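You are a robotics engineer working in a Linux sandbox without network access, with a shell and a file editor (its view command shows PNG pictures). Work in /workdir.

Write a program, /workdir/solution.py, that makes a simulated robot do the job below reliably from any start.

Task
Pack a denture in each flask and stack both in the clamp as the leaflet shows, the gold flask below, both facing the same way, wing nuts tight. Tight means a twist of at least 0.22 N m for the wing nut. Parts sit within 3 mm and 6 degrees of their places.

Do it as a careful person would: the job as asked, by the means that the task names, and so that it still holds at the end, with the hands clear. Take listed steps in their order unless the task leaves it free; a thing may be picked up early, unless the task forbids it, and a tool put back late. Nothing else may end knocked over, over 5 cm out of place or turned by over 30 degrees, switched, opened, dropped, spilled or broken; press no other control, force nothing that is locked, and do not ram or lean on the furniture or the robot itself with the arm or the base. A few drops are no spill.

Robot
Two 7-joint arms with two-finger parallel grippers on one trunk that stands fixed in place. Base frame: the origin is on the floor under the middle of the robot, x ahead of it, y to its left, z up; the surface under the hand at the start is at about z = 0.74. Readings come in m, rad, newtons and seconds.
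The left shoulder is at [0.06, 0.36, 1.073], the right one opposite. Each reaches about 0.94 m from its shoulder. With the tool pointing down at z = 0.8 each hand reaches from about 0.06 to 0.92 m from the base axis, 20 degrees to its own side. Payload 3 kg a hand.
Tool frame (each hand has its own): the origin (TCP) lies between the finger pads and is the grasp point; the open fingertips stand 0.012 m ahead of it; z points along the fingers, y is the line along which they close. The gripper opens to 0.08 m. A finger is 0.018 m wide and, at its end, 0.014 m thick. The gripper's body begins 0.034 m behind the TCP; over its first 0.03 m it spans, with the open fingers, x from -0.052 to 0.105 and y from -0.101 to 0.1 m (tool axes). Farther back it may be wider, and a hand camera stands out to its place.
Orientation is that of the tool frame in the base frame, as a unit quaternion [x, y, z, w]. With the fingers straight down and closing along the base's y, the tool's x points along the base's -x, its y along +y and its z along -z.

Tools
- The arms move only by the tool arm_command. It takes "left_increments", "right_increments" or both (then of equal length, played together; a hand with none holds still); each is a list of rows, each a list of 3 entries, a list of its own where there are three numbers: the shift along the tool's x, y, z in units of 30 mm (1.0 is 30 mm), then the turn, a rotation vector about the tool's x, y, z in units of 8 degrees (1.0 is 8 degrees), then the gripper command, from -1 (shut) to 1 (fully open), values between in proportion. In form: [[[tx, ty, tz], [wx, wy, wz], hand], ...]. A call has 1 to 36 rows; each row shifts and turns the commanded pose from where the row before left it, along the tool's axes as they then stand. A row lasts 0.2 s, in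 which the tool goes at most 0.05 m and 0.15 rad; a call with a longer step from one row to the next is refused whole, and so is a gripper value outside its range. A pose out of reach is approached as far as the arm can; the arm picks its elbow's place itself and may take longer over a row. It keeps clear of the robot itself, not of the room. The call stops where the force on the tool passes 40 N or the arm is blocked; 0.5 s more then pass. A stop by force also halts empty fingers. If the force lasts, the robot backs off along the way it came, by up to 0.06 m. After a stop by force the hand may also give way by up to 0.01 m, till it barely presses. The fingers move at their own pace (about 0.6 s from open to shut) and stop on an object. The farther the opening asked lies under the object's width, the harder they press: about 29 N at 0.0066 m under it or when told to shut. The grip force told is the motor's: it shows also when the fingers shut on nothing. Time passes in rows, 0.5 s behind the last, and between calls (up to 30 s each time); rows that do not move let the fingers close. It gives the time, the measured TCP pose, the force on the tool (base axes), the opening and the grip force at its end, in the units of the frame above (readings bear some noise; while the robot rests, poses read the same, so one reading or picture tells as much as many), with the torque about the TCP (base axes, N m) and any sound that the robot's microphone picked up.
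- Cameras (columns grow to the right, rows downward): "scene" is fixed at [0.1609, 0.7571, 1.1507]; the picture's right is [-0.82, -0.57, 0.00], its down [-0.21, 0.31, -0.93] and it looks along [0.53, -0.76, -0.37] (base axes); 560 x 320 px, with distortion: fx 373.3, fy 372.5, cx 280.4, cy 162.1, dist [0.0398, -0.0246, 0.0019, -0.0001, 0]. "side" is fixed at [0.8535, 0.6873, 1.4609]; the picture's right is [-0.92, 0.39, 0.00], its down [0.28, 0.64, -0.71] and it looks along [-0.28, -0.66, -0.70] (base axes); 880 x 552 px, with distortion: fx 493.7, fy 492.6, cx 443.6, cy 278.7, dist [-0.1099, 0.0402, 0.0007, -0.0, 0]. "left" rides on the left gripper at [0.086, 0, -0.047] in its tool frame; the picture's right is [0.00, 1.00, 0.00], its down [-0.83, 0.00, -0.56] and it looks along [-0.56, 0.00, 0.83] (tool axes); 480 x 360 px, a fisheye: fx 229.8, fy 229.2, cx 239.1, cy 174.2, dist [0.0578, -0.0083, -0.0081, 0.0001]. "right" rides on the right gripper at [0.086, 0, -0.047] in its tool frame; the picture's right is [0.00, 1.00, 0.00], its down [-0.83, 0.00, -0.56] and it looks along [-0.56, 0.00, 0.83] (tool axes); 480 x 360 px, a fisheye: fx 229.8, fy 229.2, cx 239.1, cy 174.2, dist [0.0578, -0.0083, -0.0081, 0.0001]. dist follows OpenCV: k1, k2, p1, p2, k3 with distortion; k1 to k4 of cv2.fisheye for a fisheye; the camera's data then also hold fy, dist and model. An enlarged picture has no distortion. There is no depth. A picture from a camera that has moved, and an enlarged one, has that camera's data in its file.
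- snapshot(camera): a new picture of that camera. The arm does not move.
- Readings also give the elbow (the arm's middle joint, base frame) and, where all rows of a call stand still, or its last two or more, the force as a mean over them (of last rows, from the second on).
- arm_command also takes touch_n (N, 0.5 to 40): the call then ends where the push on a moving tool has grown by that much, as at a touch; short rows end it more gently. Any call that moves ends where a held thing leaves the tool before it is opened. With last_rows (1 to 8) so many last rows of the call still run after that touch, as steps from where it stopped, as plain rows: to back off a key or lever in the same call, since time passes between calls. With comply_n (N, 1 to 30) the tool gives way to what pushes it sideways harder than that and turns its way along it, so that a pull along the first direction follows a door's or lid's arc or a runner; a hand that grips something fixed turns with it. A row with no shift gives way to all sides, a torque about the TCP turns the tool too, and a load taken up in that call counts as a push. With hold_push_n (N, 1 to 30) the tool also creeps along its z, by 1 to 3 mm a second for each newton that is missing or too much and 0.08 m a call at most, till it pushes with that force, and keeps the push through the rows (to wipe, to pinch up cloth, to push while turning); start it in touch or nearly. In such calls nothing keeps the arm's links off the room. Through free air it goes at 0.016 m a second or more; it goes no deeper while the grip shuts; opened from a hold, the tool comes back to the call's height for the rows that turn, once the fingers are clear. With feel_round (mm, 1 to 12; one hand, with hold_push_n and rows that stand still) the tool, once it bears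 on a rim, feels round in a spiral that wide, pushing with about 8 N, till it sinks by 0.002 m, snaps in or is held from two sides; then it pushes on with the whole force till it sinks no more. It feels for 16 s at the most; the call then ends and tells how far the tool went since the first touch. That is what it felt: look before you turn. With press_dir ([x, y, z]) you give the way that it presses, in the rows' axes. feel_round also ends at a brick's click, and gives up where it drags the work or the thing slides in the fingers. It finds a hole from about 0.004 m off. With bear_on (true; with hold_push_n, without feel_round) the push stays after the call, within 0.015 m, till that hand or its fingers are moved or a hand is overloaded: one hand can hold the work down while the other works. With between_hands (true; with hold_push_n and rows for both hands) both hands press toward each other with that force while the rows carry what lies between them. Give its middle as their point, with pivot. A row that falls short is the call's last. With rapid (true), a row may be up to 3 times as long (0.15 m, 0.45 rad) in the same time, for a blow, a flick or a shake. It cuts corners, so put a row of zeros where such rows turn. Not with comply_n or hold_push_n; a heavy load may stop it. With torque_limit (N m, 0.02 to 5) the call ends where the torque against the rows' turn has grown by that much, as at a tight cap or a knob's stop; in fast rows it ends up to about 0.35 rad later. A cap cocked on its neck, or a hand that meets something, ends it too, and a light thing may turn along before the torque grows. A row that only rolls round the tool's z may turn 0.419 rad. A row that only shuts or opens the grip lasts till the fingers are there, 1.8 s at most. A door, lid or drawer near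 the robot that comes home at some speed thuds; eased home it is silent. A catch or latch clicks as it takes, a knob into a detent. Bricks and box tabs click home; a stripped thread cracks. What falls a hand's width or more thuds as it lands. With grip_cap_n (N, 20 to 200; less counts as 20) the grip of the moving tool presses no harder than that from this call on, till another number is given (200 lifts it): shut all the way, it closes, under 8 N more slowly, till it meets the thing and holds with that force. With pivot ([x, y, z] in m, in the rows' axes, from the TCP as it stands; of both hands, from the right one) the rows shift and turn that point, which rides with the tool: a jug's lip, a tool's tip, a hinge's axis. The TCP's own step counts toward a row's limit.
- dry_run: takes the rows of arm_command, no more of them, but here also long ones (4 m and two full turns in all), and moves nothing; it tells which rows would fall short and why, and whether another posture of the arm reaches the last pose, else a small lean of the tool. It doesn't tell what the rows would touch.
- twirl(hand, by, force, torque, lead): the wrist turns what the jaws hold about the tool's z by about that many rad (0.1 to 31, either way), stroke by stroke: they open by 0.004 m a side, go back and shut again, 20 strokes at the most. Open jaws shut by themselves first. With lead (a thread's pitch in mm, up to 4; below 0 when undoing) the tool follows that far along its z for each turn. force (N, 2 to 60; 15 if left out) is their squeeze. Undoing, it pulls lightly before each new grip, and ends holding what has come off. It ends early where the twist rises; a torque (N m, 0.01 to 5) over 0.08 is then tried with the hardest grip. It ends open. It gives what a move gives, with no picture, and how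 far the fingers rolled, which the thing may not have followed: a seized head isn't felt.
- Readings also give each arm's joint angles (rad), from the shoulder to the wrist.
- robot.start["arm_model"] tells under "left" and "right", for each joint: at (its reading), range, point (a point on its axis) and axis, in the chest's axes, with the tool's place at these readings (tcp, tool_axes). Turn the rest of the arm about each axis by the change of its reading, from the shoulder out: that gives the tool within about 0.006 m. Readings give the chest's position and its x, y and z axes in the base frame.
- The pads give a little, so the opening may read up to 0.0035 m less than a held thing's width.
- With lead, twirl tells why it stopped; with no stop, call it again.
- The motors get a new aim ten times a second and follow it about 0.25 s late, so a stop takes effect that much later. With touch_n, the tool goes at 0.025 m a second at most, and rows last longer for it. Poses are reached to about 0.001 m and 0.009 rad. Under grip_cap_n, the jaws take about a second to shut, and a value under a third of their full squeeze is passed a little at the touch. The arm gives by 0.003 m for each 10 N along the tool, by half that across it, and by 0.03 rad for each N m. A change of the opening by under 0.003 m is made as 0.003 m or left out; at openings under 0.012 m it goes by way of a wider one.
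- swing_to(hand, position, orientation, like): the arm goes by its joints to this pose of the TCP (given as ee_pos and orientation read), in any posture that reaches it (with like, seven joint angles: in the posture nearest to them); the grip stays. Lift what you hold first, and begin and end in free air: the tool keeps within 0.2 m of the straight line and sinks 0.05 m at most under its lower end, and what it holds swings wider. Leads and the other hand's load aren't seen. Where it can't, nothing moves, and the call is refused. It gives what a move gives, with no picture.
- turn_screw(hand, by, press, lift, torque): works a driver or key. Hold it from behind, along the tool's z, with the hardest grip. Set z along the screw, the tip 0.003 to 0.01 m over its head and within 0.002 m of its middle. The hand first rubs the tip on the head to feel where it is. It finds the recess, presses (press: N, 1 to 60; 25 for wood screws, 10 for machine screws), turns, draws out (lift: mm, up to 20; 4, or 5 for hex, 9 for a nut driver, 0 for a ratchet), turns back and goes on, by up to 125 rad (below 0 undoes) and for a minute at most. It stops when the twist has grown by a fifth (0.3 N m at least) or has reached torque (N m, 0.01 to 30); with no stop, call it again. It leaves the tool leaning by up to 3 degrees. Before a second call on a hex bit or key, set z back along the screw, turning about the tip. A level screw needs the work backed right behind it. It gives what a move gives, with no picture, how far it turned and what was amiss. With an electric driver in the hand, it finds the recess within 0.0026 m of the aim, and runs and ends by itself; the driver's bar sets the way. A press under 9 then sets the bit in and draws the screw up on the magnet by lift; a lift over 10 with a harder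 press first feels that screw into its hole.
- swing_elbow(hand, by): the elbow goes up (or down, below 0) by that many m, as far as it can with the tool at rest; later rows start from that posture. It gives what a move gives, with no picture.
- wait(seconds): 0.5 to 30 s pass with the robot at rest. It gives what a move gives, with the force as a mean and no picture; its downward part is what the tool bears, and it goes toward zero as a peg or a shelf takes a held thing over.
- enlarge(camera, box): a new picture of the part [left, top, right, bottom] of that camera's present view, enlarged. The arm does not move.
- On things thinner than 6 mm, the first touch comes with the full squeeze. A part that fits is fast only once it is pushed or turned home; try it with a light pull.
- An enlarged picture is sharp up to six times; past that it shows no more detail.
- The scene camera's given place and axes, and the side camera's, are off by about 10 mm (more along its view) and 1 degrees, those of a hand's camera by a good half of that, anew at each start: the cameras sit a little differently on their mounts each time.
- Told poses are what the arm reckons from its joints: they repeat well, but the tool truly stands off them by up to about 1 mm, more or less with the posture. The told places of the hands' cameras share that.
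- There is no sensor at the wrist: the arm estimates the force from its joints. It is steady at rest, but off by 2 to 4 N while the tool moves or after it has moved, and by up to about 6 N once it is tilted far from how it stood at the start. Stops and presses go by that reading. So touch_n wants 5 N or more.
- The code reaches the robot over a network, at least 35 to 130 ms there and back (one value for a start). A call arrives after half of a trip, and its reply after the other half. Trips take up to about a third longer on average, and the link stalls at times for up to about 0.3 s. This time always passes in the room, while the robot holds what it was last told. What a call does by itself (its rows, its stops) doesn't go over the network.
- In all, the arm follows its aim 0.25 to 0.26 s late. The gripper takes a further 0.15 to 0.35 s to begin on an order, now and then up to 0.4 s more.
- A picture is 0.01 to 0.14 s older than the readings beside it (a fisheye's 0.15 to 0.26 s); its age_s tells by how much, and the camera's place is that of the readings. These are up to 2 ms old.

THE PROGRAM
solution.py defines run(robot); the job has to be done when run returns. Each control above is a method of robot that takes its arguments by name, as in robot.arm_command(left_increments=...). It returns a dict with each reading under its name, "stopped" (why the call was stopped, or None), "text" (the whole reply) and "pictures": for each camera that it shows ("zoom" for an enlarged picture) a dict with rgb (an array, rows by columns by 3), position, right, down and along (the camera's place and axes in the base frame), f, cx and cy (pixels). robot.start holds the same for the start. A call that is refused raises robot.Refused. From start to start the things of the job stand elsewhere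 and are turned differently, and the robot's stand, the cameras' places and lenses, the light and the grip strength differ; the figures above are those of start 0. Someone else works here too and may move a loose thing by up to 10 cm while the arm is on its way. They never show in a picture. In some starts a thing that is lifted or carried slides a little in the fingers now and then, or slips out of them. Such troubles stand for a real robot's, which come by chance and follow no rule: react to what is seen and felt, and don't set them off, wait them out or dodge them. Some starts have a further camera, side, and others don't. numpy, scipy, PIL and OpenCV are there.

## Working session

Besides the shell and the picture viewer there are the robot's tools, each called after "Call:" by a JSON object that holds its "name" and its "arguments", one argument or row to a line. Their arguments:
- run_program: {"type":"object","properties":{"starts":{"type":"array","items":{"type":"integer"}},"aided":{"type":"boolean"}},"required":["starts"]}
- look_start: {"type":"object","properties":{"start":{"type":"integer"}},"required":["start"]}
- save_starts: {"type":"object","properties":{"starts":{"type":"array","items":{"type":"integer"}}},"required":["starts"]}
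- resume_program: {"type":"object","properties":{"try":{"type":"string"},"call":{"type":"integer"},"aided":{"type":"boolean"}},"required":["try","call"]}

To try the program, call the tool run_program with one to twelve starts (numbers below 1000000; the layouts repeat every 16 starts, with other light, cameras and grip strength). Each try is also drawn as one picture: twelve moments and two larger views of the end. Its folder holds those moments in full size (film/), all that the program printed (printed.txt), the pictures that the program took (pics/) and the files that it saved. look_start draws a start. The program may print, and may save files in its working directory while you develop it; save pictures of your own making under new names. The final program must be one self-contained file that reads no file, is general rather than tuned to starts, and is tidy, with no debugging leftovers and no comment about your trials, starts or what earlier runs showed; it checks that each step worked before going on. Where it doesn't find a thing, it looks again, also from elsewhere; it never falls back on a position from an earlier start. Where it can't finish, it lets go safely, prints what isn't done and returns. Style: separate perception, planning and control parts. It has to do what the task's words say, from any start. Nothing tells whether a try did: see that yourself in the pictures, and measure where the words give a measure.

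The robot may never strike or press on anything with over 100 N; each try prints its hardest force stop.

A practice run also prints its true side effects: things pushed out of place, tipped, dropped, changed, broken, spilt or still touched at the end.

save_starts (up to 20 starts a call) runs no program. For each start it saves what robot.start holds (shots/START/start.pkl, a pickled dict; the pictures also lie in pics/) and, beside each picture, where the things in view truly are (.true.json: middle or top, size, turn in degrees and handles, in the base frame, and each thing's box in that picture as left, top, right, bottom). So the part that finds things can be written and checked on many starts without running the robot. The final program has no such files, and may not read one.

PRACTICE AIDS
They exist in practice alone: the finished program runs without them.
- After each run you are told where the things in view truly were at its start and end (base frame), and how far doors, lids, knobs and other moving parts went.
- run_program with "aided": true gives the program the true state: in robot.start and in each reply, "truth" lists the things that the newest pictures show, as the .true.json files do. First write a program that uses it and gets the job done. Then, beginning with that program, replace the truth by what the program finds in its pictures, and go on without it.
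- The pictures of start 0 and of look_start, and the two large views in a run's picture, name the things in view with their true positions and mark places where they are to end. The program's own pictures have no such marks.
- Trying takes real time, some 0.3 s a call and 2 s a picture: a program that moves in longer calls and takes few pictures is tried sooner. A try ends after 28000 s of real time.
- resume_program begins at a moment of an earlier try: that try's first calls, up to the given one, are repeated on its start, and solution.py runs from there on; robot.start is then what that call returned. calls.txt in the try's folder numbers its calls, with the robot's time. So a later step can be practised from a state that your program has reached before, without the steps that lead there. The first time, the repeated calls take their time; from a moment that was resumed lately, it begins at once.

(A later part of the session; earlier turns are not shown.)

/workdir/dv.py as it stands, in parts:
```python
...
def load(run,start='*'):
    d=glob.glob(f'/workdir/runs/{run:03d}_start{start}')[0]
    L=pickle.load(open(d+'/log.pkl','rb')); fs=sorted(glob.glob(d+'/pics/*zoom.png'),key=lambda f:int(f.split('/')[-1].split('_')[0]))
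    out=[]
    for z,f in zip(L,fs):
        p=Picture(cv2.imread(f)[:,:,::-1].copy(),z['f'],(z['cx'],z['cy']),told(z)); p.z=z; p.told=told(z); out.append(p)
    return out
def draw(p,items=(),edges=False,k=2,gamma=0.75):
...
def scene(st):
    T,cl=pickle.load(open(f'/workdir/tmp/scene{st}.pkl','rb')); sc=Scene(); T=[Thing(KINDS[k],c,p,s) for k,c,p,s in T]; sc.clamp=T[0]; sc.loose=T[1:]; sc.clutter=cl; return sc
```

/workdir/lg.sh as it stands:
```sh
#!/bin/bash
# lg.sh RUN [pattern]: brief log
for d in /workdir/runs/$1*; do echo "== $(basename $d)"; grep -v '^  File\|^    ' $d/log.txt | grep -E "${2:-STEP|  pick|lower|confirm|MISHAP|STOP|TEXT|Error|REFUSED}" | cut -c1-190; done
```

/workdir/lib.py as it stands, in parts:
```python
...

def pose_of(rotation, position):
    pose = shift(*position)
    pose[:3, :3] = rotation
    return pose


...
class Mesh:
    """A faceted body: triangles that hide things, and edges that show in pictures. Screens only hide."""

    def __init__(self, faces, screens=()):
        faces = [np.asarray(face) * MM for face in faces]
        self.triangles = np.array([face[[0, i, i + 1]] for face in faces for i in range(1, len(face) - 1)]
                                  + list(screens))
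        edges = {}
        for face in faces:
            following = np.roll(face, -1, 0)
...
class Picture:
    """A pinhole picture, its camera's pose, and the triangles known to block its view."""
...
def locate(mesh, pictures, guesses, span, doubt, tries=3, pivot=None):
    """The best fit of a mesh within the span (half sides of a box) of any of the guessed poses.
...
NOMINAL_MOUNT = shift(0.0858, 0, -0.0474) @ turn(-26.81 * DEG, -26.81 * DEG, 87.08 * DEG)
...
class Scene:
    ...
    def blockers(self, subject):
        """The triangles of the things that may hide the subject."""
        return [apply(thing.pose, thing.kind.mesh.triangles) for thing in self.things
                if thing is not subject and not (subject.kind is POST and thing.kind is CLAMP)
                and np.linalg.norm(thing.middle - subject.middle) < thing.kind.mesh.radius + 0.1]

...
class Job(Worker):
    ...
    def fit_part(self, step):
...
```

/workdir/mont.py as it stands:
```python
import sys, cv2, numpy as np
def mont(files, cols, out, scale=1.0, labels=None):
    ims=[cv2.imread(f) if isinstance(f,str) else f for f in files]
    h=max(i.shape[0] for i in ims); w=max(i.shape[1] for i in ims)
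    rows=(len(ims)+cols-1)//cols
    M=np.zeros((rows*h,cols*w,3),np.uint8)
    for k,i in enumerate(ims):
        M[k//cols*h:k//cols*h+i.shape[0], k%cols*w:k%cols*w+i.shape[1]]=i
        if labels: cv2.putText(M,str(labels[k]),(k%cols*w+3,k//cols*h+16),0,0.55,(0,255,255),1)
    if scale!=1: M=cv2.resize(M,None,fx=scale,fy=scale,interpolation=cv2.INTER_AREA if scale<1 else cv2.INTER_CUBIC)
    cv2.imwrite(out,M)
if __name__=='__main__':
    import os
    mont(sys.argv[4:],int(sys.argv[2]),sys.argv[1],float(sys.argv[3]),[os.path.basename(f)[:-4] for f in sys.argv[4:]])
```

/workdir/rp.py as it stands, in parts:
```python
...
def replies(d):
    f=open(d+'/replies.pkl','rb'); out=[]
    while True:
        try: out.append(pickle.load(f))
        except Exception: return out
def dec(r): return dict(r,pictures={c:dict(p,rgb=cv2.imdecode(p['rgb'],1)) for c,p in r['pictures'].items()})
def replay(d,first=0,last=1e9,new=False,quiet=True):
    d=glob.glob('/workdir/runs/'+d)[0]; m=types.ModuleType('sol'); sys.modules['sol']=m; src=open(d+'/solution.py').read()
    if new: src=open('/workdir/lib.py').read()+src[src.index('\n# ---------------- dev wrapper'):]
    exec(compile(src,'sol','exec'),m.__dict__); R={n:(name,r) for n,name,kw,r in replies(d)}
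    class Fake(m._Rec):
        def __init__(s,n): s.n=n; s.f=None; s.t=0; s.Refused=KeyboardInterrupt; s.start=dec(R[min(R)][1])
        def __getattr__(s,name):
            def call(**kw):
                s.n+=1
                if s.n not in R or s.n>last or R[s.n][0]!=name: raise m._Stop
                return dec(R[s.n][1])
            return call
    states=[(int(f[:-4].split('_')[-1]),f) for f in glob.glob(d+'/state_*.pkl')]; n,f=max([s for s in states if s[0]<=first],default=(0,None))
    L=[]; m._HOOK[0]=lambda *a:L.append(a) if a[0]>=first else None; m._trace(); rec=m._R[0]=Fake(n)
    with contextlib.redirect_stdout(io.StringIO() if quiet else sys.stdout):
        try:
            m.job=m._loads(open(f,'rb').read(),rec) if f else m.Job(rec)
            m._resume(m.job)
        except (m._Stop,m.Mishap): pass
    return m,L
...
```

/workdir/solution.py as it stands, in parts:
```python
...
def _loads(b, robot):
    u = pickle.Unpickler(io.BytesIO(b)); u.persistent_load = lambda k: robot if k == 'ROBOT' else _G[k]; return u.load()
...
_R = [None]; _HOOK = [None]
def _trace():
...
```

Call:
{"name": "run_program", "arguments": {
  "starts": [0,1,2,3,4,5,6,7]
}}

```text
start 0: the program ran to its end; ended at 848 s after 838 calls; force stops 0; side effects: none; picture: runs/024_start0/film.png
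truly, at the start (base frame, m): flask clamp middle [0.586, 0.057, 0.843], turned 84.0 degrees; gold flask bottom middle [0.439, 0.233, 0.756], turned 153.0 degrees; knock-out disc middle [0.812, 0.337, 0.747], turned 4.0 degrees; plaster mould middle [0.502, 0.373, 0.754], turned 21.0 degrees; upper denture middle [0.774, 0.228, 0.748], turned -136.0 degrees; gold flask top middle [0.657, 0.233, 0.758], turned -95.0 degrees; gold flask lid middle [0.688, 0.35, 0.749], turned -92.0 degrees; silver flask bottom middle [0.442, -0.052, 0.756], turned -81.0 degrees; knock-out disc middle [0.76, -0.261, 0.747], turned -63.0 degrees; plaster mould middle [0.478, -0.219, 0.754], turned -45.0 degrees; upper denture middle [0.78, -0.113, 0.748], turned -83.0 degrees; silver flask top middle [0.689, -0.121, 0.758], turned -85.0 degrees; silver flask lid middle [0.649, -0.299, 0.749], turned 94.0 degrees; pressure bar middle [0.689, 0.084, 0.746], turned -91.0 degrees; red spring middle [0.775, 0.136, 0.761], turned -177.0 degrees; thick washer middle [0.735, 0.051, 0.743], turned -135.0 degrees
truly, at the end (base frame, m): flask clamp middle [0.586, 0.057, 0.843], turned 84.0 degrees; gold flask bottom middle [0.586, 0.056, 0.77], turned 84.0 degrees; knock-out disc middle [0.586, 0.057, 0.769], turned 39.0 degrees; plaster mould middle [0.587, 0.056, 0.781], turned 84.0 degrees; upper denture middle [0.586, 0.056, 0.795], turned 84.0 degrees; gold flask top middle [0.587, 0.056, 0.799], turned 84.0 degrees; gold flask lid middle [0.587, 0.056, 0.82], turned 84.0 degrees; silver flask bottom middle [0.587, 0.056, 0.838], turned 84.0 degrees; knock-out disc middle [0.587, 0.056, 0.837], turned -98.0 degrees; plaster mould middle [0.478, -0.219, 0.754], turned -45.0 degrees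; upper denture middle [0.78, -0.113, 0.748], turned -83.0 degrees; silver flask top middle [0.689, -0.121, 0.758], turned -85.0 degrees; silver flask lid middle [0.649, -0.299, 0.749], turned 94.0 degrees; pressure bar middle [0.689, 0.084, 0.746], turned -91.0 degrees; red spring middle [0.775, 0.136, 0.761], turned -177.0 degrees; thick washer middle [0.735, 0.051, 0.743], turned -135.0 degrees
<run_path>.Mishap: too many troubles

start 1: the program ran to its end; ended at 313 s after 283 calls; force stops 0; side effects: none; picture: runs/024_start1/film.png
truly, at the start (base frame, m): flask clamp middle [0.594, 0.011, 0.843], turned -94.0 degrees; gold flask bottom middle [0.459, 0.148, 0.756], turned -94.0 degrees; knock-out disc middle [0.783, 0.154, 0.747], turned 22.0 degrees; plaster mould middle [0.486, 0.332, 0.754], turned -72.0 degrees; upper denture middle [0.83, 0.344, 0.748], turned 9.0 degrees; gold flask top middle [0.669, 0.177, 0.758], turned -90.0 degrees; gold flask lid middle [0.656, 0.294, 0.749], turned 168.0 degrees; silver flask bottom middle [0.438, 0.024, 0.756], turned -67.0 degrees; knock-out disc middle [0.606, -0.211, 0.747], turned -130.0 degrees; plaster mould middle [0.451, -0.135, 0.754], turned -82.0 degrees; upper denture middle [0.762, -0.154, 0.748], turned 170.0 degrees; silver flask top middle [0.485, -0.298, 0.758], turned -101.0 degrees; silver flask lid middle [0.734, -0.402, 0.749], turned -91.0 degrees; pressure bar middle [0.697, 0.015, 0.746], turned -90.0 degrees; red spring middle [0.521, -0.121, 0.751], turned -159.0 degrees; thick washer middle [0.523, -0.195, 0.743], turned -50.0 degrees
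truly, at the end (base frame, m): flask clamp middle [0.594, 0.011, 0.843], turned -94.0 degrees; gold flask bottom middle [0.594, 0.011, 0.77], turned -94.0 degrees; knock-out disc middle [0.783, 0.154, 0.747], turned 22.0 degrees; plaster mould middle [0.486, 0.332, 0.754], turned -72.0 degrees; upper denture middle [0.83, 0.344, 0.748], turned 9.0 degrees; gold flask top middle [0.669, 0.177, 0.758], turned -90.0 degrees; gold flask lid middle [0.656, 0.294, 0.749], turned 168.0 degrees; silver flask bottom middle [0.438, 0.024, 0.756], turned -67.0 degrees; knock-out disc middle [0.606, -0.211, 0.747], turned -130.0 degrees; plaster mould middle [0.451, -0.135, 0.754], turned -82.0 degrees; upper denture middle [0.762, -0.154, 0.748], turned 170.0 degrees; silver flask top middle [0.485, -0.298, 0.758], turned -101.0 degrees; silver flask lid middle [0.734, -0.402, 0.749], turned -91.0 degrees; pressure bar middle [0.697, 0.015, 0.746], turned -90.0 degrees; red spring middle [0.521, -0.121, 0.751], turned -159.0 degrees; thick washer middle [0.523, -0.195, 0.743], turned -50.0 degrees
<run_path>.Mishap: too many troubles

start 2: the program ran to its end; ended at 303 s after 280 calls; force stops 0; side effects: none; picture: runs/024_start2/film.png
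truly, at the start (base frame, m): flask clamp middle [0.494, 0.014, 0.843], turned 171.0 degrees; gold flask bottom middle [0.449, 0.182, 0.756], turned -87.0 degrees; knock-out disc middle [0.77, 0.287, 0.747], turned -113.0 degrees; plaster mould middle [0.45, 0.402, 0.754], turned -39.0 degrees; upper denture middle [0.768, 0.211, 0.748], turned 1.0 degrees; gold flask top middle [0.6, 0.239, 0.758], turned -93.0 degrees; gold flask lid middle [0.676, 0.361, 0.749], turned -85.0 degrees; silver flask bottom middle [0.422, -0.127, 0.756], turned -46.0 degrees; knock-out disc middle [0.588, -0.144, 0.747], turned 178.0 degrees; plaster mould middle [0.552, -0.251, 0.754], turned -112.0 degrees; upper denture middle [0.77, -0.112, 0.748], turned -101.0 degrees; silver flask top middle [0.675, -0.093, 0.758], turned -98.0 degrees; silver flask lid middle [0.757, -0.311, 0.749], turned 159.0 degrees; pressure bar middle [0.697, 0.065, 0.746], turned -90.0 degrees; red spring middle [0.784, 0.342, 0.751], turned -9.0 degrees; thick washer middle [0.748, 0.277, 0.747], turned 169.0 degrees
truly, at the end (base frame, m): flask clamp middle [0.494, 0.014, 0.843], turned 171.0 degrees; gold flask bottom middle [0.493, 0.015, 0.77], turned -9.0 degrees; knock-out disc middle [0.77, 0.287, 0.747], turned -113.0 degrees; plaster mould middle [0.45, 0.402, 0.754], turned -39.0 degrees; upper denture middle [0.768, 0.211, 0.748], turned 1.0 degrees; gold flask top middle [0.6, 0.239, 0.758], turned -93.0 degrees; gold flask lid middle [0.676, 0.361, 0.749], turned -85.0 degrees; silver flask bottom middle [0.422, -0.127, 0.756], turned -46.0 degrees; knock-out disc middle [0.588, -0.144, 0.747], turned 178.0 degrees; plaster mould middle [0.552, -0.251, 0.754], turned -112.0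 degrees; upper denture middle [0.77, -0.112, 0.748], turned -101.0 degrees; silver flask top middle [0.675, -0.093, 0.758], turned -98.0 degrees; silver flask lid middle [0.757, -0.311, 0.749], turned 159.0 degrees; pressure bar middle [0.697, 0.065, 0.746], turned -90.0 degrees; red spring middle [0.784, 0.342, 0.751], turned -9.0 degrees; thick washer middle [0.748, 0.277, 0.747], turned 169.0 degrees
<run_path>.Mishap: too many troubles

start 3: the program ran to its end; ended at 327 s after 290 calls; force stops 0; side effects: none; picture: runs/024_start3/film.png
truly, at the start (base frame, m): flask clamp middle [0.511, 0.094, 0.843], turned -4.0 degrees; gold flask bottom middle [0.393, 0.231, 0.756], turned -30.0 degrees; knock-out disc middle [0.794, 0.323, 0.747], turned -10.0 degrees; plaster mould middle [0.566, 0.397, 0.754], turned 64.0 degrees; upper denture middle [0.798, 0.226, 0.748], turned -89.0 degrees; gold flask top middle [0.668, 0.228, 0.758], turned -87.0 degrees; gold flask lid middle [0.544, 0.254, 0.749], turned 49.0 degrees; silver flask bottom middle [0.503, -0.066, 0.756], turned 110.0 degrees; knock-out disc middle [0.525, -0.298, 0.747], turned 123.0 degrees; plaster mould middle [0.384, -0.238, 0.754], turned 39.0 degrees; upper denture middle [0.791, -0.148, 0.748], turned -21.0 degrees; silver flask top middle [0.661, -0.102, 0.758], turned -103.0 degrees; silver flask lid middle [0.679, -0.264, 0.749], turned -100.0 degrees; pressure bar middle [0.697, 0.065, 0.746], turned -90.0 degrees; red spring middle [0.617, -0.015, 0.751], turned 33.0 degrees; thick washer middle [0.665, 0.325, 0.743], turned 107.0 degrees
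truly, at the end (base frame, m): flask clamp middle [0.511, 0.094, 0.843], turned -4.0 degrees; gold flask bottom middle [0.512, 0.094, 0.77], turned -4.0 degrees; knock-out disc middle [0.794, 0.323, 0.747], turned -10.0 degrees; plaster mould middle [0.566, 0.397, 0.754], turned 64.0 degrees; upper denture middle [0.798, 0.226, 0.748], turned -89.0 degrees; gold flask top middle [0.668, 0.228, 0.758], turned -87.0 degrees; gold flask lid middle [0.544, 0.254, 0.749], turned 49.0 degrees; silver flask bottom middle [0.503, -0.066, 0.756], turned 110.0 degrees; knock-out disc middle [0.525, -0.298, 0.747], turned 123.0 degrees; plaster mould middle [0.384, -0.238, 0.754], turned 39.0 degrees; upper denture middle [0.791, -0.148, 0.748], turned -21.0 degrees; silver flask top middle [0.661, -0.102, 0.758], turned -103.0 degrees; silver flask lid middle [0.679, -0.264, 0.749], turned -100.0 degrees; pressure bar middle [0.697, 0.065, 0.746], turned -90.0 degrees; red spring middle [0.617, -0.015, 0.751], turned 33.0 degrees; thick washer middle [0.665, 0.325, 0.743], turned 107.0 degrees
<run_path>.Mishap: too many troubles

start 4: the program ran to its end; ended at 441 s after 402 calls; force stops 0; side effects: none; picture: runs/024_start4/film.png
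truly, at the start (base frame, m): flask clamp middle [0.609, 0.057, 0.843], turned -90.0 degrees; gold flask bottom middle [0.429, 0.184, 0.756], turned 75.0 degrees; knock-out disc middle [0.781, 0.338, 0.747], turned 115.0 degrees; plaster mould middle [0.398, 0.322, 0.754], turned -36.0 degrees; upper denture middle [0.551, 0.323, 0.748], turned -20.0 degrees; gold flask top middle [0.742, 0.23, 0.758], turned -76.0 degrees; gold flask lid middle [0.684, 0.362, 0.749], turned -85.0 degrees; silver flask bottom middle [0.556, -0.14, 0.756], turned 168.0 degrees; knock-out disc middle [0.773, -0.19, 0.747], turned -80.0 degrees; plaster mould middle [0.521, -0.277, 0.754], turned -131.0 degrees; upper denture middle [0.625, -0.322, 0.748], turned 84.0 degrees; silver flask top middle [0.675, -0.104, 0.758], turned -91.0 degrees; silver flask lid middle [0.669, -0.219, 0.749], turned -90.0 degrees; pressure bar middle [0.704, 0.05, 0.746], turned -92.0 degrees; red spring middle [0.777, 0.417, 0.751], turned -71.0 degrees; thick washer middle [0.79, -0.175, 0.747], turned 130.0 degrees
truly, at the end (base frame, m): flask clamp middle [0.609, 0.057, 0.843], turned -90.0 degrees; gold flask bottom middle [0.609, 0.057, 0.77], turned 90.0 degrees; knock-out disc middle [0.609, 0.058, 0.769], turned 139.0 degrees; plaster mould middle [0.609, 0.058, 0.781], turned 89.0 degrees; upper denture middle [0.609, 0.058, 0.795], turned 89.0 degrees; gold flask top middle [0.414, 0.077, 0.759], turned 134.0 degrees; gold flask lid middle [0.684, 0.362, 0.749], turned -85.0 degrees; silver flask bottom middle [0.556, -0.14, 0.756], turned 168.0 degrees; knock-out disc middle [0.773, -0.19, 0.747], turned -80.0 degrees; plaster mould middle [0.521, -0.277, 0.754], turned -131.0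 degrees; upper denture middle [0.625, -0.322, 0.748], turned 84.0 degrees; silver flask top middle [0.675, -0.104, 0.758], turned -91.0 degrees; silver flask lid middle [0.669, -0.219, 0.749], turned -90.0 degrees; pressure bar middle [0.704, 0.05, 0.746], turned -92.0 degrees; red spring middle [0.777, 0.417, 0.751], turned -71.0 degrees; thick washer middle [0.79, -0.175, 0.747], turned 130.0 degrees
<run_path>.Mishap: too many troubles

start 5: the program ran to its end; ended at 1235 s after 1136 calls; force stops 1, the hardest at 62 N; side effects: none; picture: runs/024_start5/film.png
truly, at the start (base frame, m): flask clamp middle [0.595, -0.035, 0.843], turned -90.0 degrees; gold flask bottom middle [0.554, 0.119, 0.756], turned 167.0 degrees; knock-out disc middle [0.815, 0.329, 0.747], turned -127.0 degrees; plaster mould middle [0.415, 0.229, 0.754], turned 10.0 degrees; upper denture middle [0.763, 0.218, 0.748], turned 170.0 degrees; gold flask top middle [0.669, 0.127, 0.758], turned -90.0 degrees; gold flask lid middle [0.596, 0.267, 0.749], turned 4.0 degrees; silver flask bottom middle [0.464, -0.172, 0.756], turned -80.0 degrees; knock-out disc middle [0.809, -0.301, 0.747], turned -112.0 degrees; plaster mould middle [0.49, -0.307, 0.754], turned -140.0 degrees; upper denture middle [0.7, -0.242, 0.748], turned -158.0 degrees; silver flask top middle [0.435, -0.046, 0.758], turned -6.0 degrees; silver flask lid middle [0.612, -0.351, 0.749], turned -7.0 degrees; pressure bar middle [0.692, -0.058, 0.746], turned 86.0 degrees; red spring middle [0.751, 0.131, 0.751], turned -120.0 degrees; thick washer middle [0.831, -0.3, 0.747], turned -122.0 degrees
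truly, at the end (base frame, m): flask clamp middle [0.595, -0.035, 0.843], turned -90.0 degrees; gold flask bottom middle [0.595, -0.035, 0.77], turned 90.0 degrees; knock-out disc middle [0.596, -0.034, 0.769], turned 135.0 degrees; plaster mould middle [0.596, -0.034, 0.849], turned 90.0 degrees; upper denture middle [0.595, -0.034, 0.863], turned 91.0 degrees; gold flask top middle [0.596, -0.034, 0.799], turned 90.0 degrees; gold flask lid middle [0.596, -0.034, 0.82], turned 91.0 degrees; silver flask bottom middle [0.596, -0.035, 0.838], turned 90.0 degrees; knock-out disc middle [0.596, -0.035, 0.837], turned -77.0 degrees; plaster mould middle [0.596, -0.034, 0.781], turned 90.0 degrees; upper denture middle [0.595, -0.034, 0.795], turned 90.0 degrees; silver flask top middle [0.435, -0.046, 0.758], turned -6.0 degrees; silver flask lid middle [0.612, -0.351, 0.749], turned -7.0 degrees; pressure bar middle [0.692, -0.058, 0.746], turned 86.0 degrees; red spring middle [0.751, 0.131, 0.751], turned -120.0 degrees; thick washer middle [0.399, 0.079, 0.743], turned 83.0 degrees
<run_path>.Mishap: too many troubles

start 6: the program ran to its end; ended at 317 s after 286 calls; force stops 0; side effects: none; picture: runs/024_start6/film.png
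truly, at the start (base frame, m): flask clamp middle [0.591, 0.075, 0.843], turned -92.0 degrees; gold flask bottom middle [0.453, 0.243, 0.756], turned -39.0 degrees; knock-out disc middle [0.747, 0.35, 0.747], turned 107.0 degrees; plaster mould middle [0.485, 0.382, 0.754], turned -53.0 degrees; upper denture middle [0.681, 0.216, 0.748], turned -74.0 degrees; gold flask top middle [0.457, 0.059, 0.758], turned 87.0 degrees; gold flask lid middle [0.64, 0.327, 0.749], turned 21.0 degrees; silver flask bottom middle [0.429, -0.063, 0.756], turned 12.0 degrees; knock-out disc middle [0.658, -0.366, 0.747], turned -45.0 degrees; plaster mould middle [0.503, -0.278, 0.754], turned 159.0 degrees; upper denture middle [0.586, -0.088, 0.748], turned -60.0 degrees; silver flask top middle [0.697, -0.1, 0.758], turned 73.0 degrees; silver flask lid middle [0.669, -0.219, 0.749], turned -90.0 degrees; pressure bar middle [0.702, 0.066, 0.746], turned -94.0 degrees; red spring middle [0.77, 0.232, 0.751], turned -45.0 degrees; thick washer middle [0.795, -0.023, 0.75], turned 42.0 degrees
truly, at the end (base frame, m): flask clamp middle [0.591, 0.075, 0.843], turned -92.0 degrees; gold flask bottom middle [0.591, 0.075, 0.77], turned -92.0 degrees; knock-out disc middle [0.747, 0.35, 0.747], turned 107.0 degrees; plaster mould middle [0.485, 0.382, 0.754], turned -53.0 degrees; upper denture middle [0.681, 0.216, 0.748], turned -74.0 degrees; gold flask top middle [0.457, 0.059, 0.758], turned 87.0 degrees; gold flask lid middle [0.64, 0.327, 0.749], turned 21.0 degrees; silver flask bottom middle [0.429, -0.063, 0.756], turned 12.0 degrees; knock-out disc middle [0.658, -0.366, 0.747], turned -45.0 degrees; plaster mould middle [0.503, -0.278, 0.754], turned 159.0 degrees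; upper denture middle [0.586, -0.088, 0.748], turned -60.0 degrees; silver flask top middle [0.697, -0.1, 0.758], turned 73.0 degrees; silver flask lid middle [0.669, -0.219, 0.749], turned -90.0 degrees; pressure bar middle [0.702, 0.066, 0.746], turned -94.0 degrees; red spring middle [0.77, 0.232, 0.751], turned -45.0 degrees; thick washer middle [0.795, -0.023, 0.75], turned 42.0 degrees
<run_path>.Mishap: too many troubles

start 7: the program ran to its end; ended at 480 s after 419 calls; force stops 0; side effects: fl denture1 is still touched; picture: runs/024_start7/film.png
truly, at the start (base frame, m): flask clamp middle [0.599, 0.012, 0.843], turned -93.0 degrees; gold flask bottom middle [0.55, 0.198, 0.756], turned -121.0 degrees; knock-out disc middle [0.577, 0.315, 0.747], turned 60.0 degrees; plaster mould middle [0.468, 0.35, 0.754], turned -126.0 degrees; upper denture middle [0.838, 0.369, 0.748], turned -99.0 degrees; gold flask top middle [0.668, 0.168, 0.758], turned -89.0 degrees; gold flask lid middle [0.677, 0.278, 0.749], turned -92.0 degrees; silver flask bottom middle [0.42, -0.068, 0.756], turned 173.0 degrees; knock-out disc middle [0.594, -0.265, 0.747], turned -13.0 degrees; plaster mould middle [0.488, -0.253, 0.754], turned -115.0 degrees; upper denture middle [0.724, -0.159, 0.748], turned 96.0 degrees; silver flask top middle [0.841, -0.334, 0.758], turned 119.0 degrees; silver flask lid middle [0.679, -0.402, 0.749], turned -50.0 degrees; pressure bar middle [0.7, -0.021, 0.746], turned -94.0 degrees; red spring middle [0.792, 0.163, 0.751], turned 126.0 degrees; thick washer middle [0.803, 0.101, 0.751], turned -136.0 degrees
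truly, at the end (base frame, m): flask clamp middle [0.599, 0.012, 0.843], turned -93.0 degrees; gold flask bottom middle [0.6, 0.012, 0.77], turned 87.0 degrees; knock-out disc middle [0.577, 0.315, 0.747], turned 60.0 degrees; plaster mould middle [0.6, 0.012, 0.781], turned 87.0 degrees; upper denture middle [0.599, 0.011, 0.795], turned 87.0 degrees; gold flask top middle [0.668, 0.168, 0.758], turned -89.0 degrees; gold flask lid middle [0.677, 0.278, 0.749], turned -92.0 degrees; silver flask bottom middle [0.42, -0.068, 0.756], turned 173.0 degrees; knock-out disc middle [0.6, 0.011, 0.769], turned 101.0 degrees; plaster mould middle [0.488, -0.253, 0.754], turned -115.0 degrees; upper denture middle [0.602, 0.011, 0.807], turned 85.0 degrees; silver flask top middle [0.841, -0.334, 0.758], turned 119.0 degrees; silver flask lid middle [0.679, -0.402, 0.749], turned -50.0 degrees; pressure bar middle [0.7, -0.021, 0.746], turned -94.0 degrees; red spring middle [0.792, 0.163, 0.751], turned 126.0 degrees; thick washer middle [0.803, 0.101, 0.751], turned -136.0 degrees
<run_path>.Mishap: too many troubles
```

```bash
cd /workdir; ./lg.sh 024 'MISHAP|STOP|TEXT|Error|REFUSED|DONE|FEEL' | grep -v "torque grew" | cut -c1-150
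```

```text
== 024_start0
  #109 STOP stopped in row 4 (left hand): the held thing left the tool; the commanded pose is now the measured one
  #109 TEXT ' 0.0001, -0.0001], [-0.0001, 1.0, 0.0], [0.0001, 0.0, 1.0]]\nheard: thud\nstopped in row 4 (left hand): the held thing left the tool; the
  #109 MISHAP the flask bottom slipped out of the fingers
  #256 STOP stopped in row 4 (left hand): the held thing left the tool; the commanded pose is now the measured one
  #256 MISHAP the plaster mould slipped out of the fingers
  #369 MISHAP the denture isn't where it was
  #515 MISHAP the flask lid isn't where it was
  #687 MISHAP the knock-out disc isn't seated
  #764 MISHAP no knock-out disc in sight
  #838 MISHAP no knock-out disc in sight
  #838 MISHAP too many troubles
== 024_start1
  #125 MISHAP the flask bottom isn't seated
  #203 MISHAP the flask bottom isn't where it was
  #283 MISHAP the flask bottom isn't where it was
  #283 MISHAP too many troubles
== 024_start2
  #127 MISHAP the flask bottom isn't seated
  #204 MISHAP the flask bottom isn't where it was
  #280 MISHAP no flask bottom in sight
  #280 MISHAP too many troubles
== 024_start3
  #127 MISHAP the flask bottom isn't seated
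  #209 MISHAP something is in the way of the flask bottom
  #290 MISHAP the flask bottom isn't where it was
  #290 MISHAP too many troubles
== 024_start4
  #131 MISHAP the knock-out disc isn't where it was
  #307 MISHAP the flask top isn't where it was
  #399 MISHAP the flask top can't be made out in the fingers
  #402 STOP stopped in row 5 (left hand): the held thing left the tool; the commanded pose is now the measured one
  #402 MISHAP the flask top slipped out of the fingers
  #402 MISHAP too many troubles
== 024_start5
  #137 STOP stopped in row 4 (left hand): the held thing left the tool; the commanded pose is now the measured one
  #137 MISHAP the knock-out disc slipped out of the fingers
  #235 STOP stopped in row 2 (left hand): the force on the tool passed its limit at 62 N (the readings are from after the 
  #235 MISHAP the left arm was stopped: stopped in row 2 (left hand): the force on the tool passed its limit at 62 N (the readings are from after the 
  #394 MISHAP the denture isn't where it was
  #477 MISHAP the denture isn't where it was
  #604 MISHAP the flask bottom isn't where it was
  #795 MISHAP the washer isn't where it was
  #987 MISHAP the denture isn't seated
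  #1062 MISHAP no denture in sight
  #1136 MISHAP no denture in sight
  #1136 MISHAP too many troubles
== 024_start6
  #126 MISHAP the flask bottom isn't seated
  #206 MISHAP the flask bottom isn't where it was
  #286 MISHAP the flask bottom isn't where it was
  #286 MISHAP too many troubles
== 024_start7
  #202 MISHAP the denture isn't where it was
  #309 MISHAP the denture isn't seated
  #412 FEEL ["right joints allow a turn about the tool's z of: [4.189, -2.618]", 'the right tool went since the first touch: [-0.0006, 0.0018, -0.0016
  #415 FEEL ["right joints allow a turn about the tool's z of: [4.189, -2.618]", 'the right tool went since the first touch: [-0.0009, -0.0031, -0.001
  #418 STOP stopped in row 2 (right hand): it sank and bears again, or is held from two sides; the commanded pose is now t
  #418 FEEL ["right joints allow a turn about the tool's z of: [4.189, -2.618]", 'the right tool went since the first touch: [0.003, 0.0005, -0.0001]'
  #419 MISHAP the denture won't go home
  #419 MISHAP too many troubles
```

```bash
cd /workdir
cat > ds.py <<'E'
"""ds.py RUNGLOB: replays every fit_part of the runs, saves all locate calls"""
import os,sys,glob,pickle,types,io,contextlib,numpy as np
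from rp import replies,dec
os.makedirs('tmp/ds',exist_ok=True)
for d in sorted(glob.glob('/workdir/runs/'+sys.argv[1])):
    m=types.ModuleType('sol'); sys.modules['sol']=m; exec(compile(open(d+'/solution.py').read(),'sol','exec'),m.__dict__); R={n:(name,r) for n,name,kw,r in replies(d)}
    class Fake(m._Rec):
        def __init__(s,n): s.n=n; s.f=None; s.t=0; s.Refused=KeyboardInterrupt; s.start=dec(R[min(R)][1])
        def __getattr__(s,name):
            def call(**kw):
                s.n+=1
                if s.n not in R or R[s.n][0]!=name: raise m._Stop
                return dec(R[s.n][1])
            return call
    L=[]; import traceback
    def hook(n,name,mesh,pics,g,a,k,fit):
        st=[f.name for f in traceback.extract_stack()]
        L.append(dict(n=n,name=name,who='/'.join(x[:8] for x in st[-4:-2]),pics=[(p.rgb,p.focal,p.centre,p.pose,p.blockers.astype(np.float32)) for p in pics],g=g,a=a,k=k,pose=fit.pose,score=fit.score))
    m._HOOK[0]=hook; m._trace()
    for n,f in sorted((int(f[:-4].split('_')[-1]),f) for f in glob.glob(d+'/state_*.pkl')):
        rec=m._R[0]=Fake(n)
        with contextlib.redirect_stdout(io.StringIO()):
            try:
                job=m._loads(open(f,'rb').read(),rec); k=len(job.scene.stack)
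                job.fit_part(job.steps[k]) if k<19 else None
            except (m._Stop,m.Mishap): pass
    pickle.dump(L,open('tmp/ds/'+os.path.basename(d)+'.pkl','wb'))
E
cat > dsv.py <<'E'
"""dsv.py RUN start:call ... [raw=1 all=1 cols= s= new=1]"""
import sys,pickle,glob,functools
from dv import *
import lib
from mont import mont
@functools.lru_cache(2)
def ds(run,st):
    L=pickle.load(open(f'/workdir/tmp/ds/{run}_start{st}.pkl','rb'))
    for e in L: e['pics']=[Picture(*p) for p in e['pics']]; e['kind']=getattr(lib,e['name'],None); e['st']=st
    return L
def view(E,cols=4,s=.7,raw=False,every=False):
    ims=[];lab=[]
    for e in E:
        for p in (e['pics'] if every else e['pics'][-1:]):
            ims.append(draw(p,[] if raw else [(e['kind'].mesh,e['pose'])],k=1)); lab.append('%s:%d %s %.2f'%(e['st'],e['n'],e['name'],e['score']))
    mont(ims,cols,'/workdir/tmp/m.png',s,lab)
if __name__=='__main__':
    a=dict(x.split('=') for x in sys.argv[2:] if '=' in x); E=[]
    for x in sys.argv[2:]:
        if ':' in x: st,n=x.split(':'); E+=[e for e in ds(sys.argv[1],st) if e['n']==int(n)]
    if 'new' in a:
        for e in E: f=locate(e['kind'].mesh,e['pics'],e['g'],*e['a'],**e['k']); e['pose'],e['score']=f.pose,f.score
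    view(E,int(a.get('cols',4)),float(a.get('s',.7)),'raw' in a,'all' in a)
E
export OMP_NUM_THREADS=1; (python ds.py '024_start[0-3]' & python ds.py '024_start[4-7]'; wait); for s in 0 1 2 3 4 5 6 7; do grep -B1 -E "MISHAP.*(isn't|can't)" runs/024_start$s/log.txt | grep -v "MISHAP\|^--" | sed "s/^/$s/" | cut -c1-120; done; python dsv.py 024 1:125 2:127 6:126 0:687 5:987 7:309 all=1
```

```text
0  #369 pick/track DENTURE 0.60 [774.5 228.2 741.2|0.0 0.0 -136.3] d[-0.1  0.   1.2]
0  #515 pick/track LID 0.61 [689.0 350.5 739.3|0.0 -0.0 -91.8] d[-0.4  0.5 -0.7]
0  #687 fit_part/confirm_ DISC 0.59 [587.7 54.9 833.0|-3.6 -1.8 86.9] d[-0.6 -1.7  2.2]
1  #125 fit_part/confirm_ BOTTOM 0.27 [592.9 11.3 755.4|2.2 -0.6 86.1] d[-1.1  1.3  1.4]
1  #203 pick/track BOTTOM 0.38 [597.5 1.0 745.7|-0.0 0.0 -93.7] d[ 0.9 -7.9  5.7]
1  #283 pick/track BOTTOM 0.44 [598.0 4.8 749.4|-0.1 0.0 -93.6] d[ 0.1 -0.1  5.1]
2  #127 fit_part/confirm_ BOTTOM 0.30 [493.3 15.4 754.6|0.1 -0.1 170.2] d[-0.7  0.7  0.6]
2  #204 pick/track BOTTOM 0.38 [499.1 18.3 747.2|-0.1 -0.0 -9.2] d[6.2 8.2 7.2]
3  #127 fit_part/confirm_ BOTTOM 0.31 [510.8 94.6 753.7|0.6 -0.1 172.7] d[-0.8  0.7 -0.3]
3  #290 pick/track BOTTOM 0.55 [512.0 93.4 753.7|0.0 0.0 -3.9] d[-1.1 -0.1 10.6]
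4  #131 pick/track DISC 0.59 [781.5 338.9 742.0|0.0 0.0 -1.3] d[0.  0.6 2. ]
4  #307 pick/track TOP 0.58 [743.1 231.2 741.2|-0.0 -0.0 -76.1] d[-0.1  0.1  1.2]
4  #399 check_lo/check_lo TOP 0.23 [-9.1 -35.2 50.2|10.5 -5.4 179.4] d[-1.2  1.6  6.7]
5  #394 pick/track DENTURE 0.57 [699.7 -240.8 739.6|0.0 0.0 -157.9] d[ 0.  -0.  -0.4]
5  #477 pick/track DENTURE 0.59 [764.3 218.6 742.3|-0.0 0.0 170.0] d[-0.  -0.   2.3]
5  #604 aim_at_s/track BOTTOM 0.47 [595.0 -34.8 754.7|-0.0 -0.0 89.8] d[-0.5  0.4  0.7]
5  #795 pick/track WASHER 0.48 [829.9 -300.1 747.3|25.8 4.9 -2.7] d[-0.   0.4  1.2]
5  #987 fit_part/confirm_ DENTURE 0.53 [596.4 -32.5 855.1|-0.3 -6.9 88.4] d[1.  1.5 0.8]
6  #126 fit_part/confirm_ BOTTOM 0.27 [590.7 76.5 754.7|0.9 -0.2 88.6] d[0.  1.4 0.7]
6  #206 pick/track BOTTOM 0.33 [590.6 69.0 745.5|-0.0 0.0 -93.1] d[-3.  -0.3  5.5]
6  #286 pick/track BOTTOM 0.36 [590.5 68.6 747.6|-0.0 -0.0 -90.2] d[-2.8 -0.4  7.6]
7  #202 pick/track DENTURE 0.62 [726.8 -157.9 742.7|-0.0 0.0 96.0] d[ 0.1 -0.1  2.7]
7  #309 fit_part/confirm_ DENTURE 0.49 [600.6 13.2 788.7|0.8 -7.7 83.6] d[0.3 1.2 2.4]
```

View /workdir/tmp/m.png

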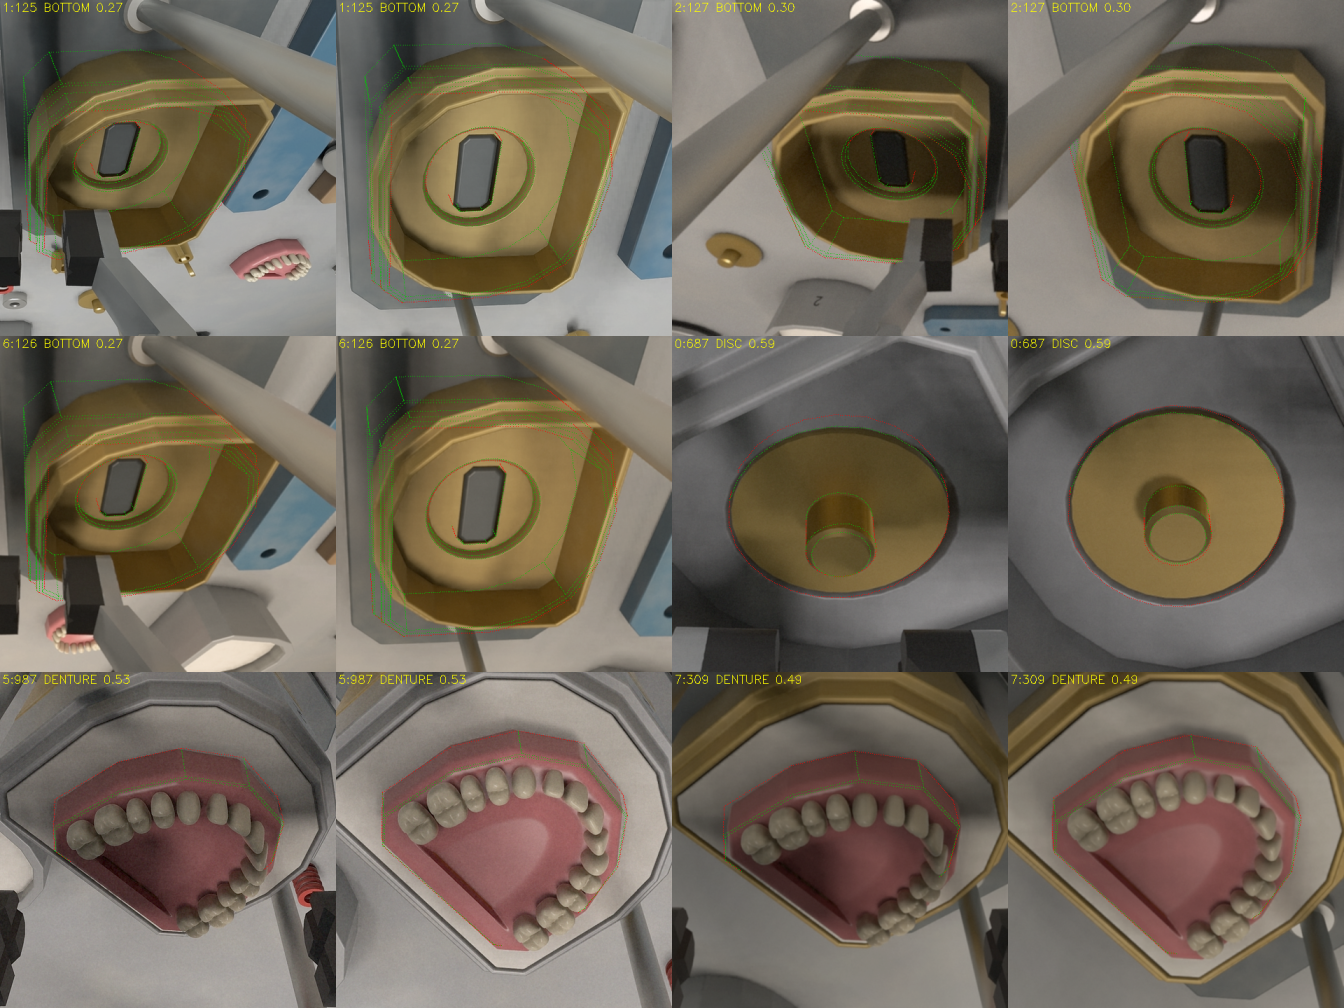

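```bash
cd /workdir && python - <<'E'
from rp import *
import lib
R=replies('/workdir/runs/024_start4')
for (n0,nm0,k0,r0),(n,name,kw,r) in zip(R,R[1:]):
    if name=='enlarge' and 100<n<135:
        z=r['pictures']['zoom']; s=kw['camera']
        if s+'_ee_pos' in r0: last=r0
        ax=np.stack([z['right'],z['down'],z['along']],1)@lib.NOMINAL_MOUNT[:3,:3].T
        print(n,nm0,z.get('age_s'),r.get('time'),last['time'],np.round((np.array(z['position'])-ax@lib.NOMINAL_MOUNT[:3,3]-last[s+'_ee_pos'])*1000,1))
print(z.keys(),[k for k in r.keys()][:4])
E
python dsv.py 024 4:131 0:515 4:307 7:202 4:399 5:795 all=1
```

```text
102 arm_command 0.234 None 109.5 [ 1.3 -0.3  0.1]
108 arm_command 0.227 None 116.1 [ 0.9 -0.1  0. ]
111 swing_to 0.236 None 119.8 [ 0.9 -0.5 -0.4]
112 enlarge 0.248 None 119.8 [ 0.8 -0.4 -0.4]
113 enlarge 0.237 None 119.8 [ 0.8 -0.3 -0.3]
115 arm_command 0.238 None 122.3 [ 0.9 -0.1 -0.2]
117 arm_command 0.25 None 123.7 [ 0.5 -0.4 -0. ]
118 enlarge 0.226 None 123.7 [ 0.5 -0.3 -0.2]
123 arm_command 0.232 None 129.7 [ 1.2 -0.  -0.2]
125 arm_command 0.225 None 130.8 [ 1.  -0.3 -0.7]
129 arm_command 0.255 None 137.4 [ 1.  -0.2 -0.3]
131 arm_command 0.231 None 138.7 [ 0.9 -0.2 -0.5]
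134 swing_to 0.252 None 143.8 [ 0.7 -0.  -0.2]
dict_keys(['position', 'right', 'down', 'along', 'f', 'cx', 'cy', 'age_s', 'rgb']) ['stopped', 'text', 'time', 'left_ee_pos']
```

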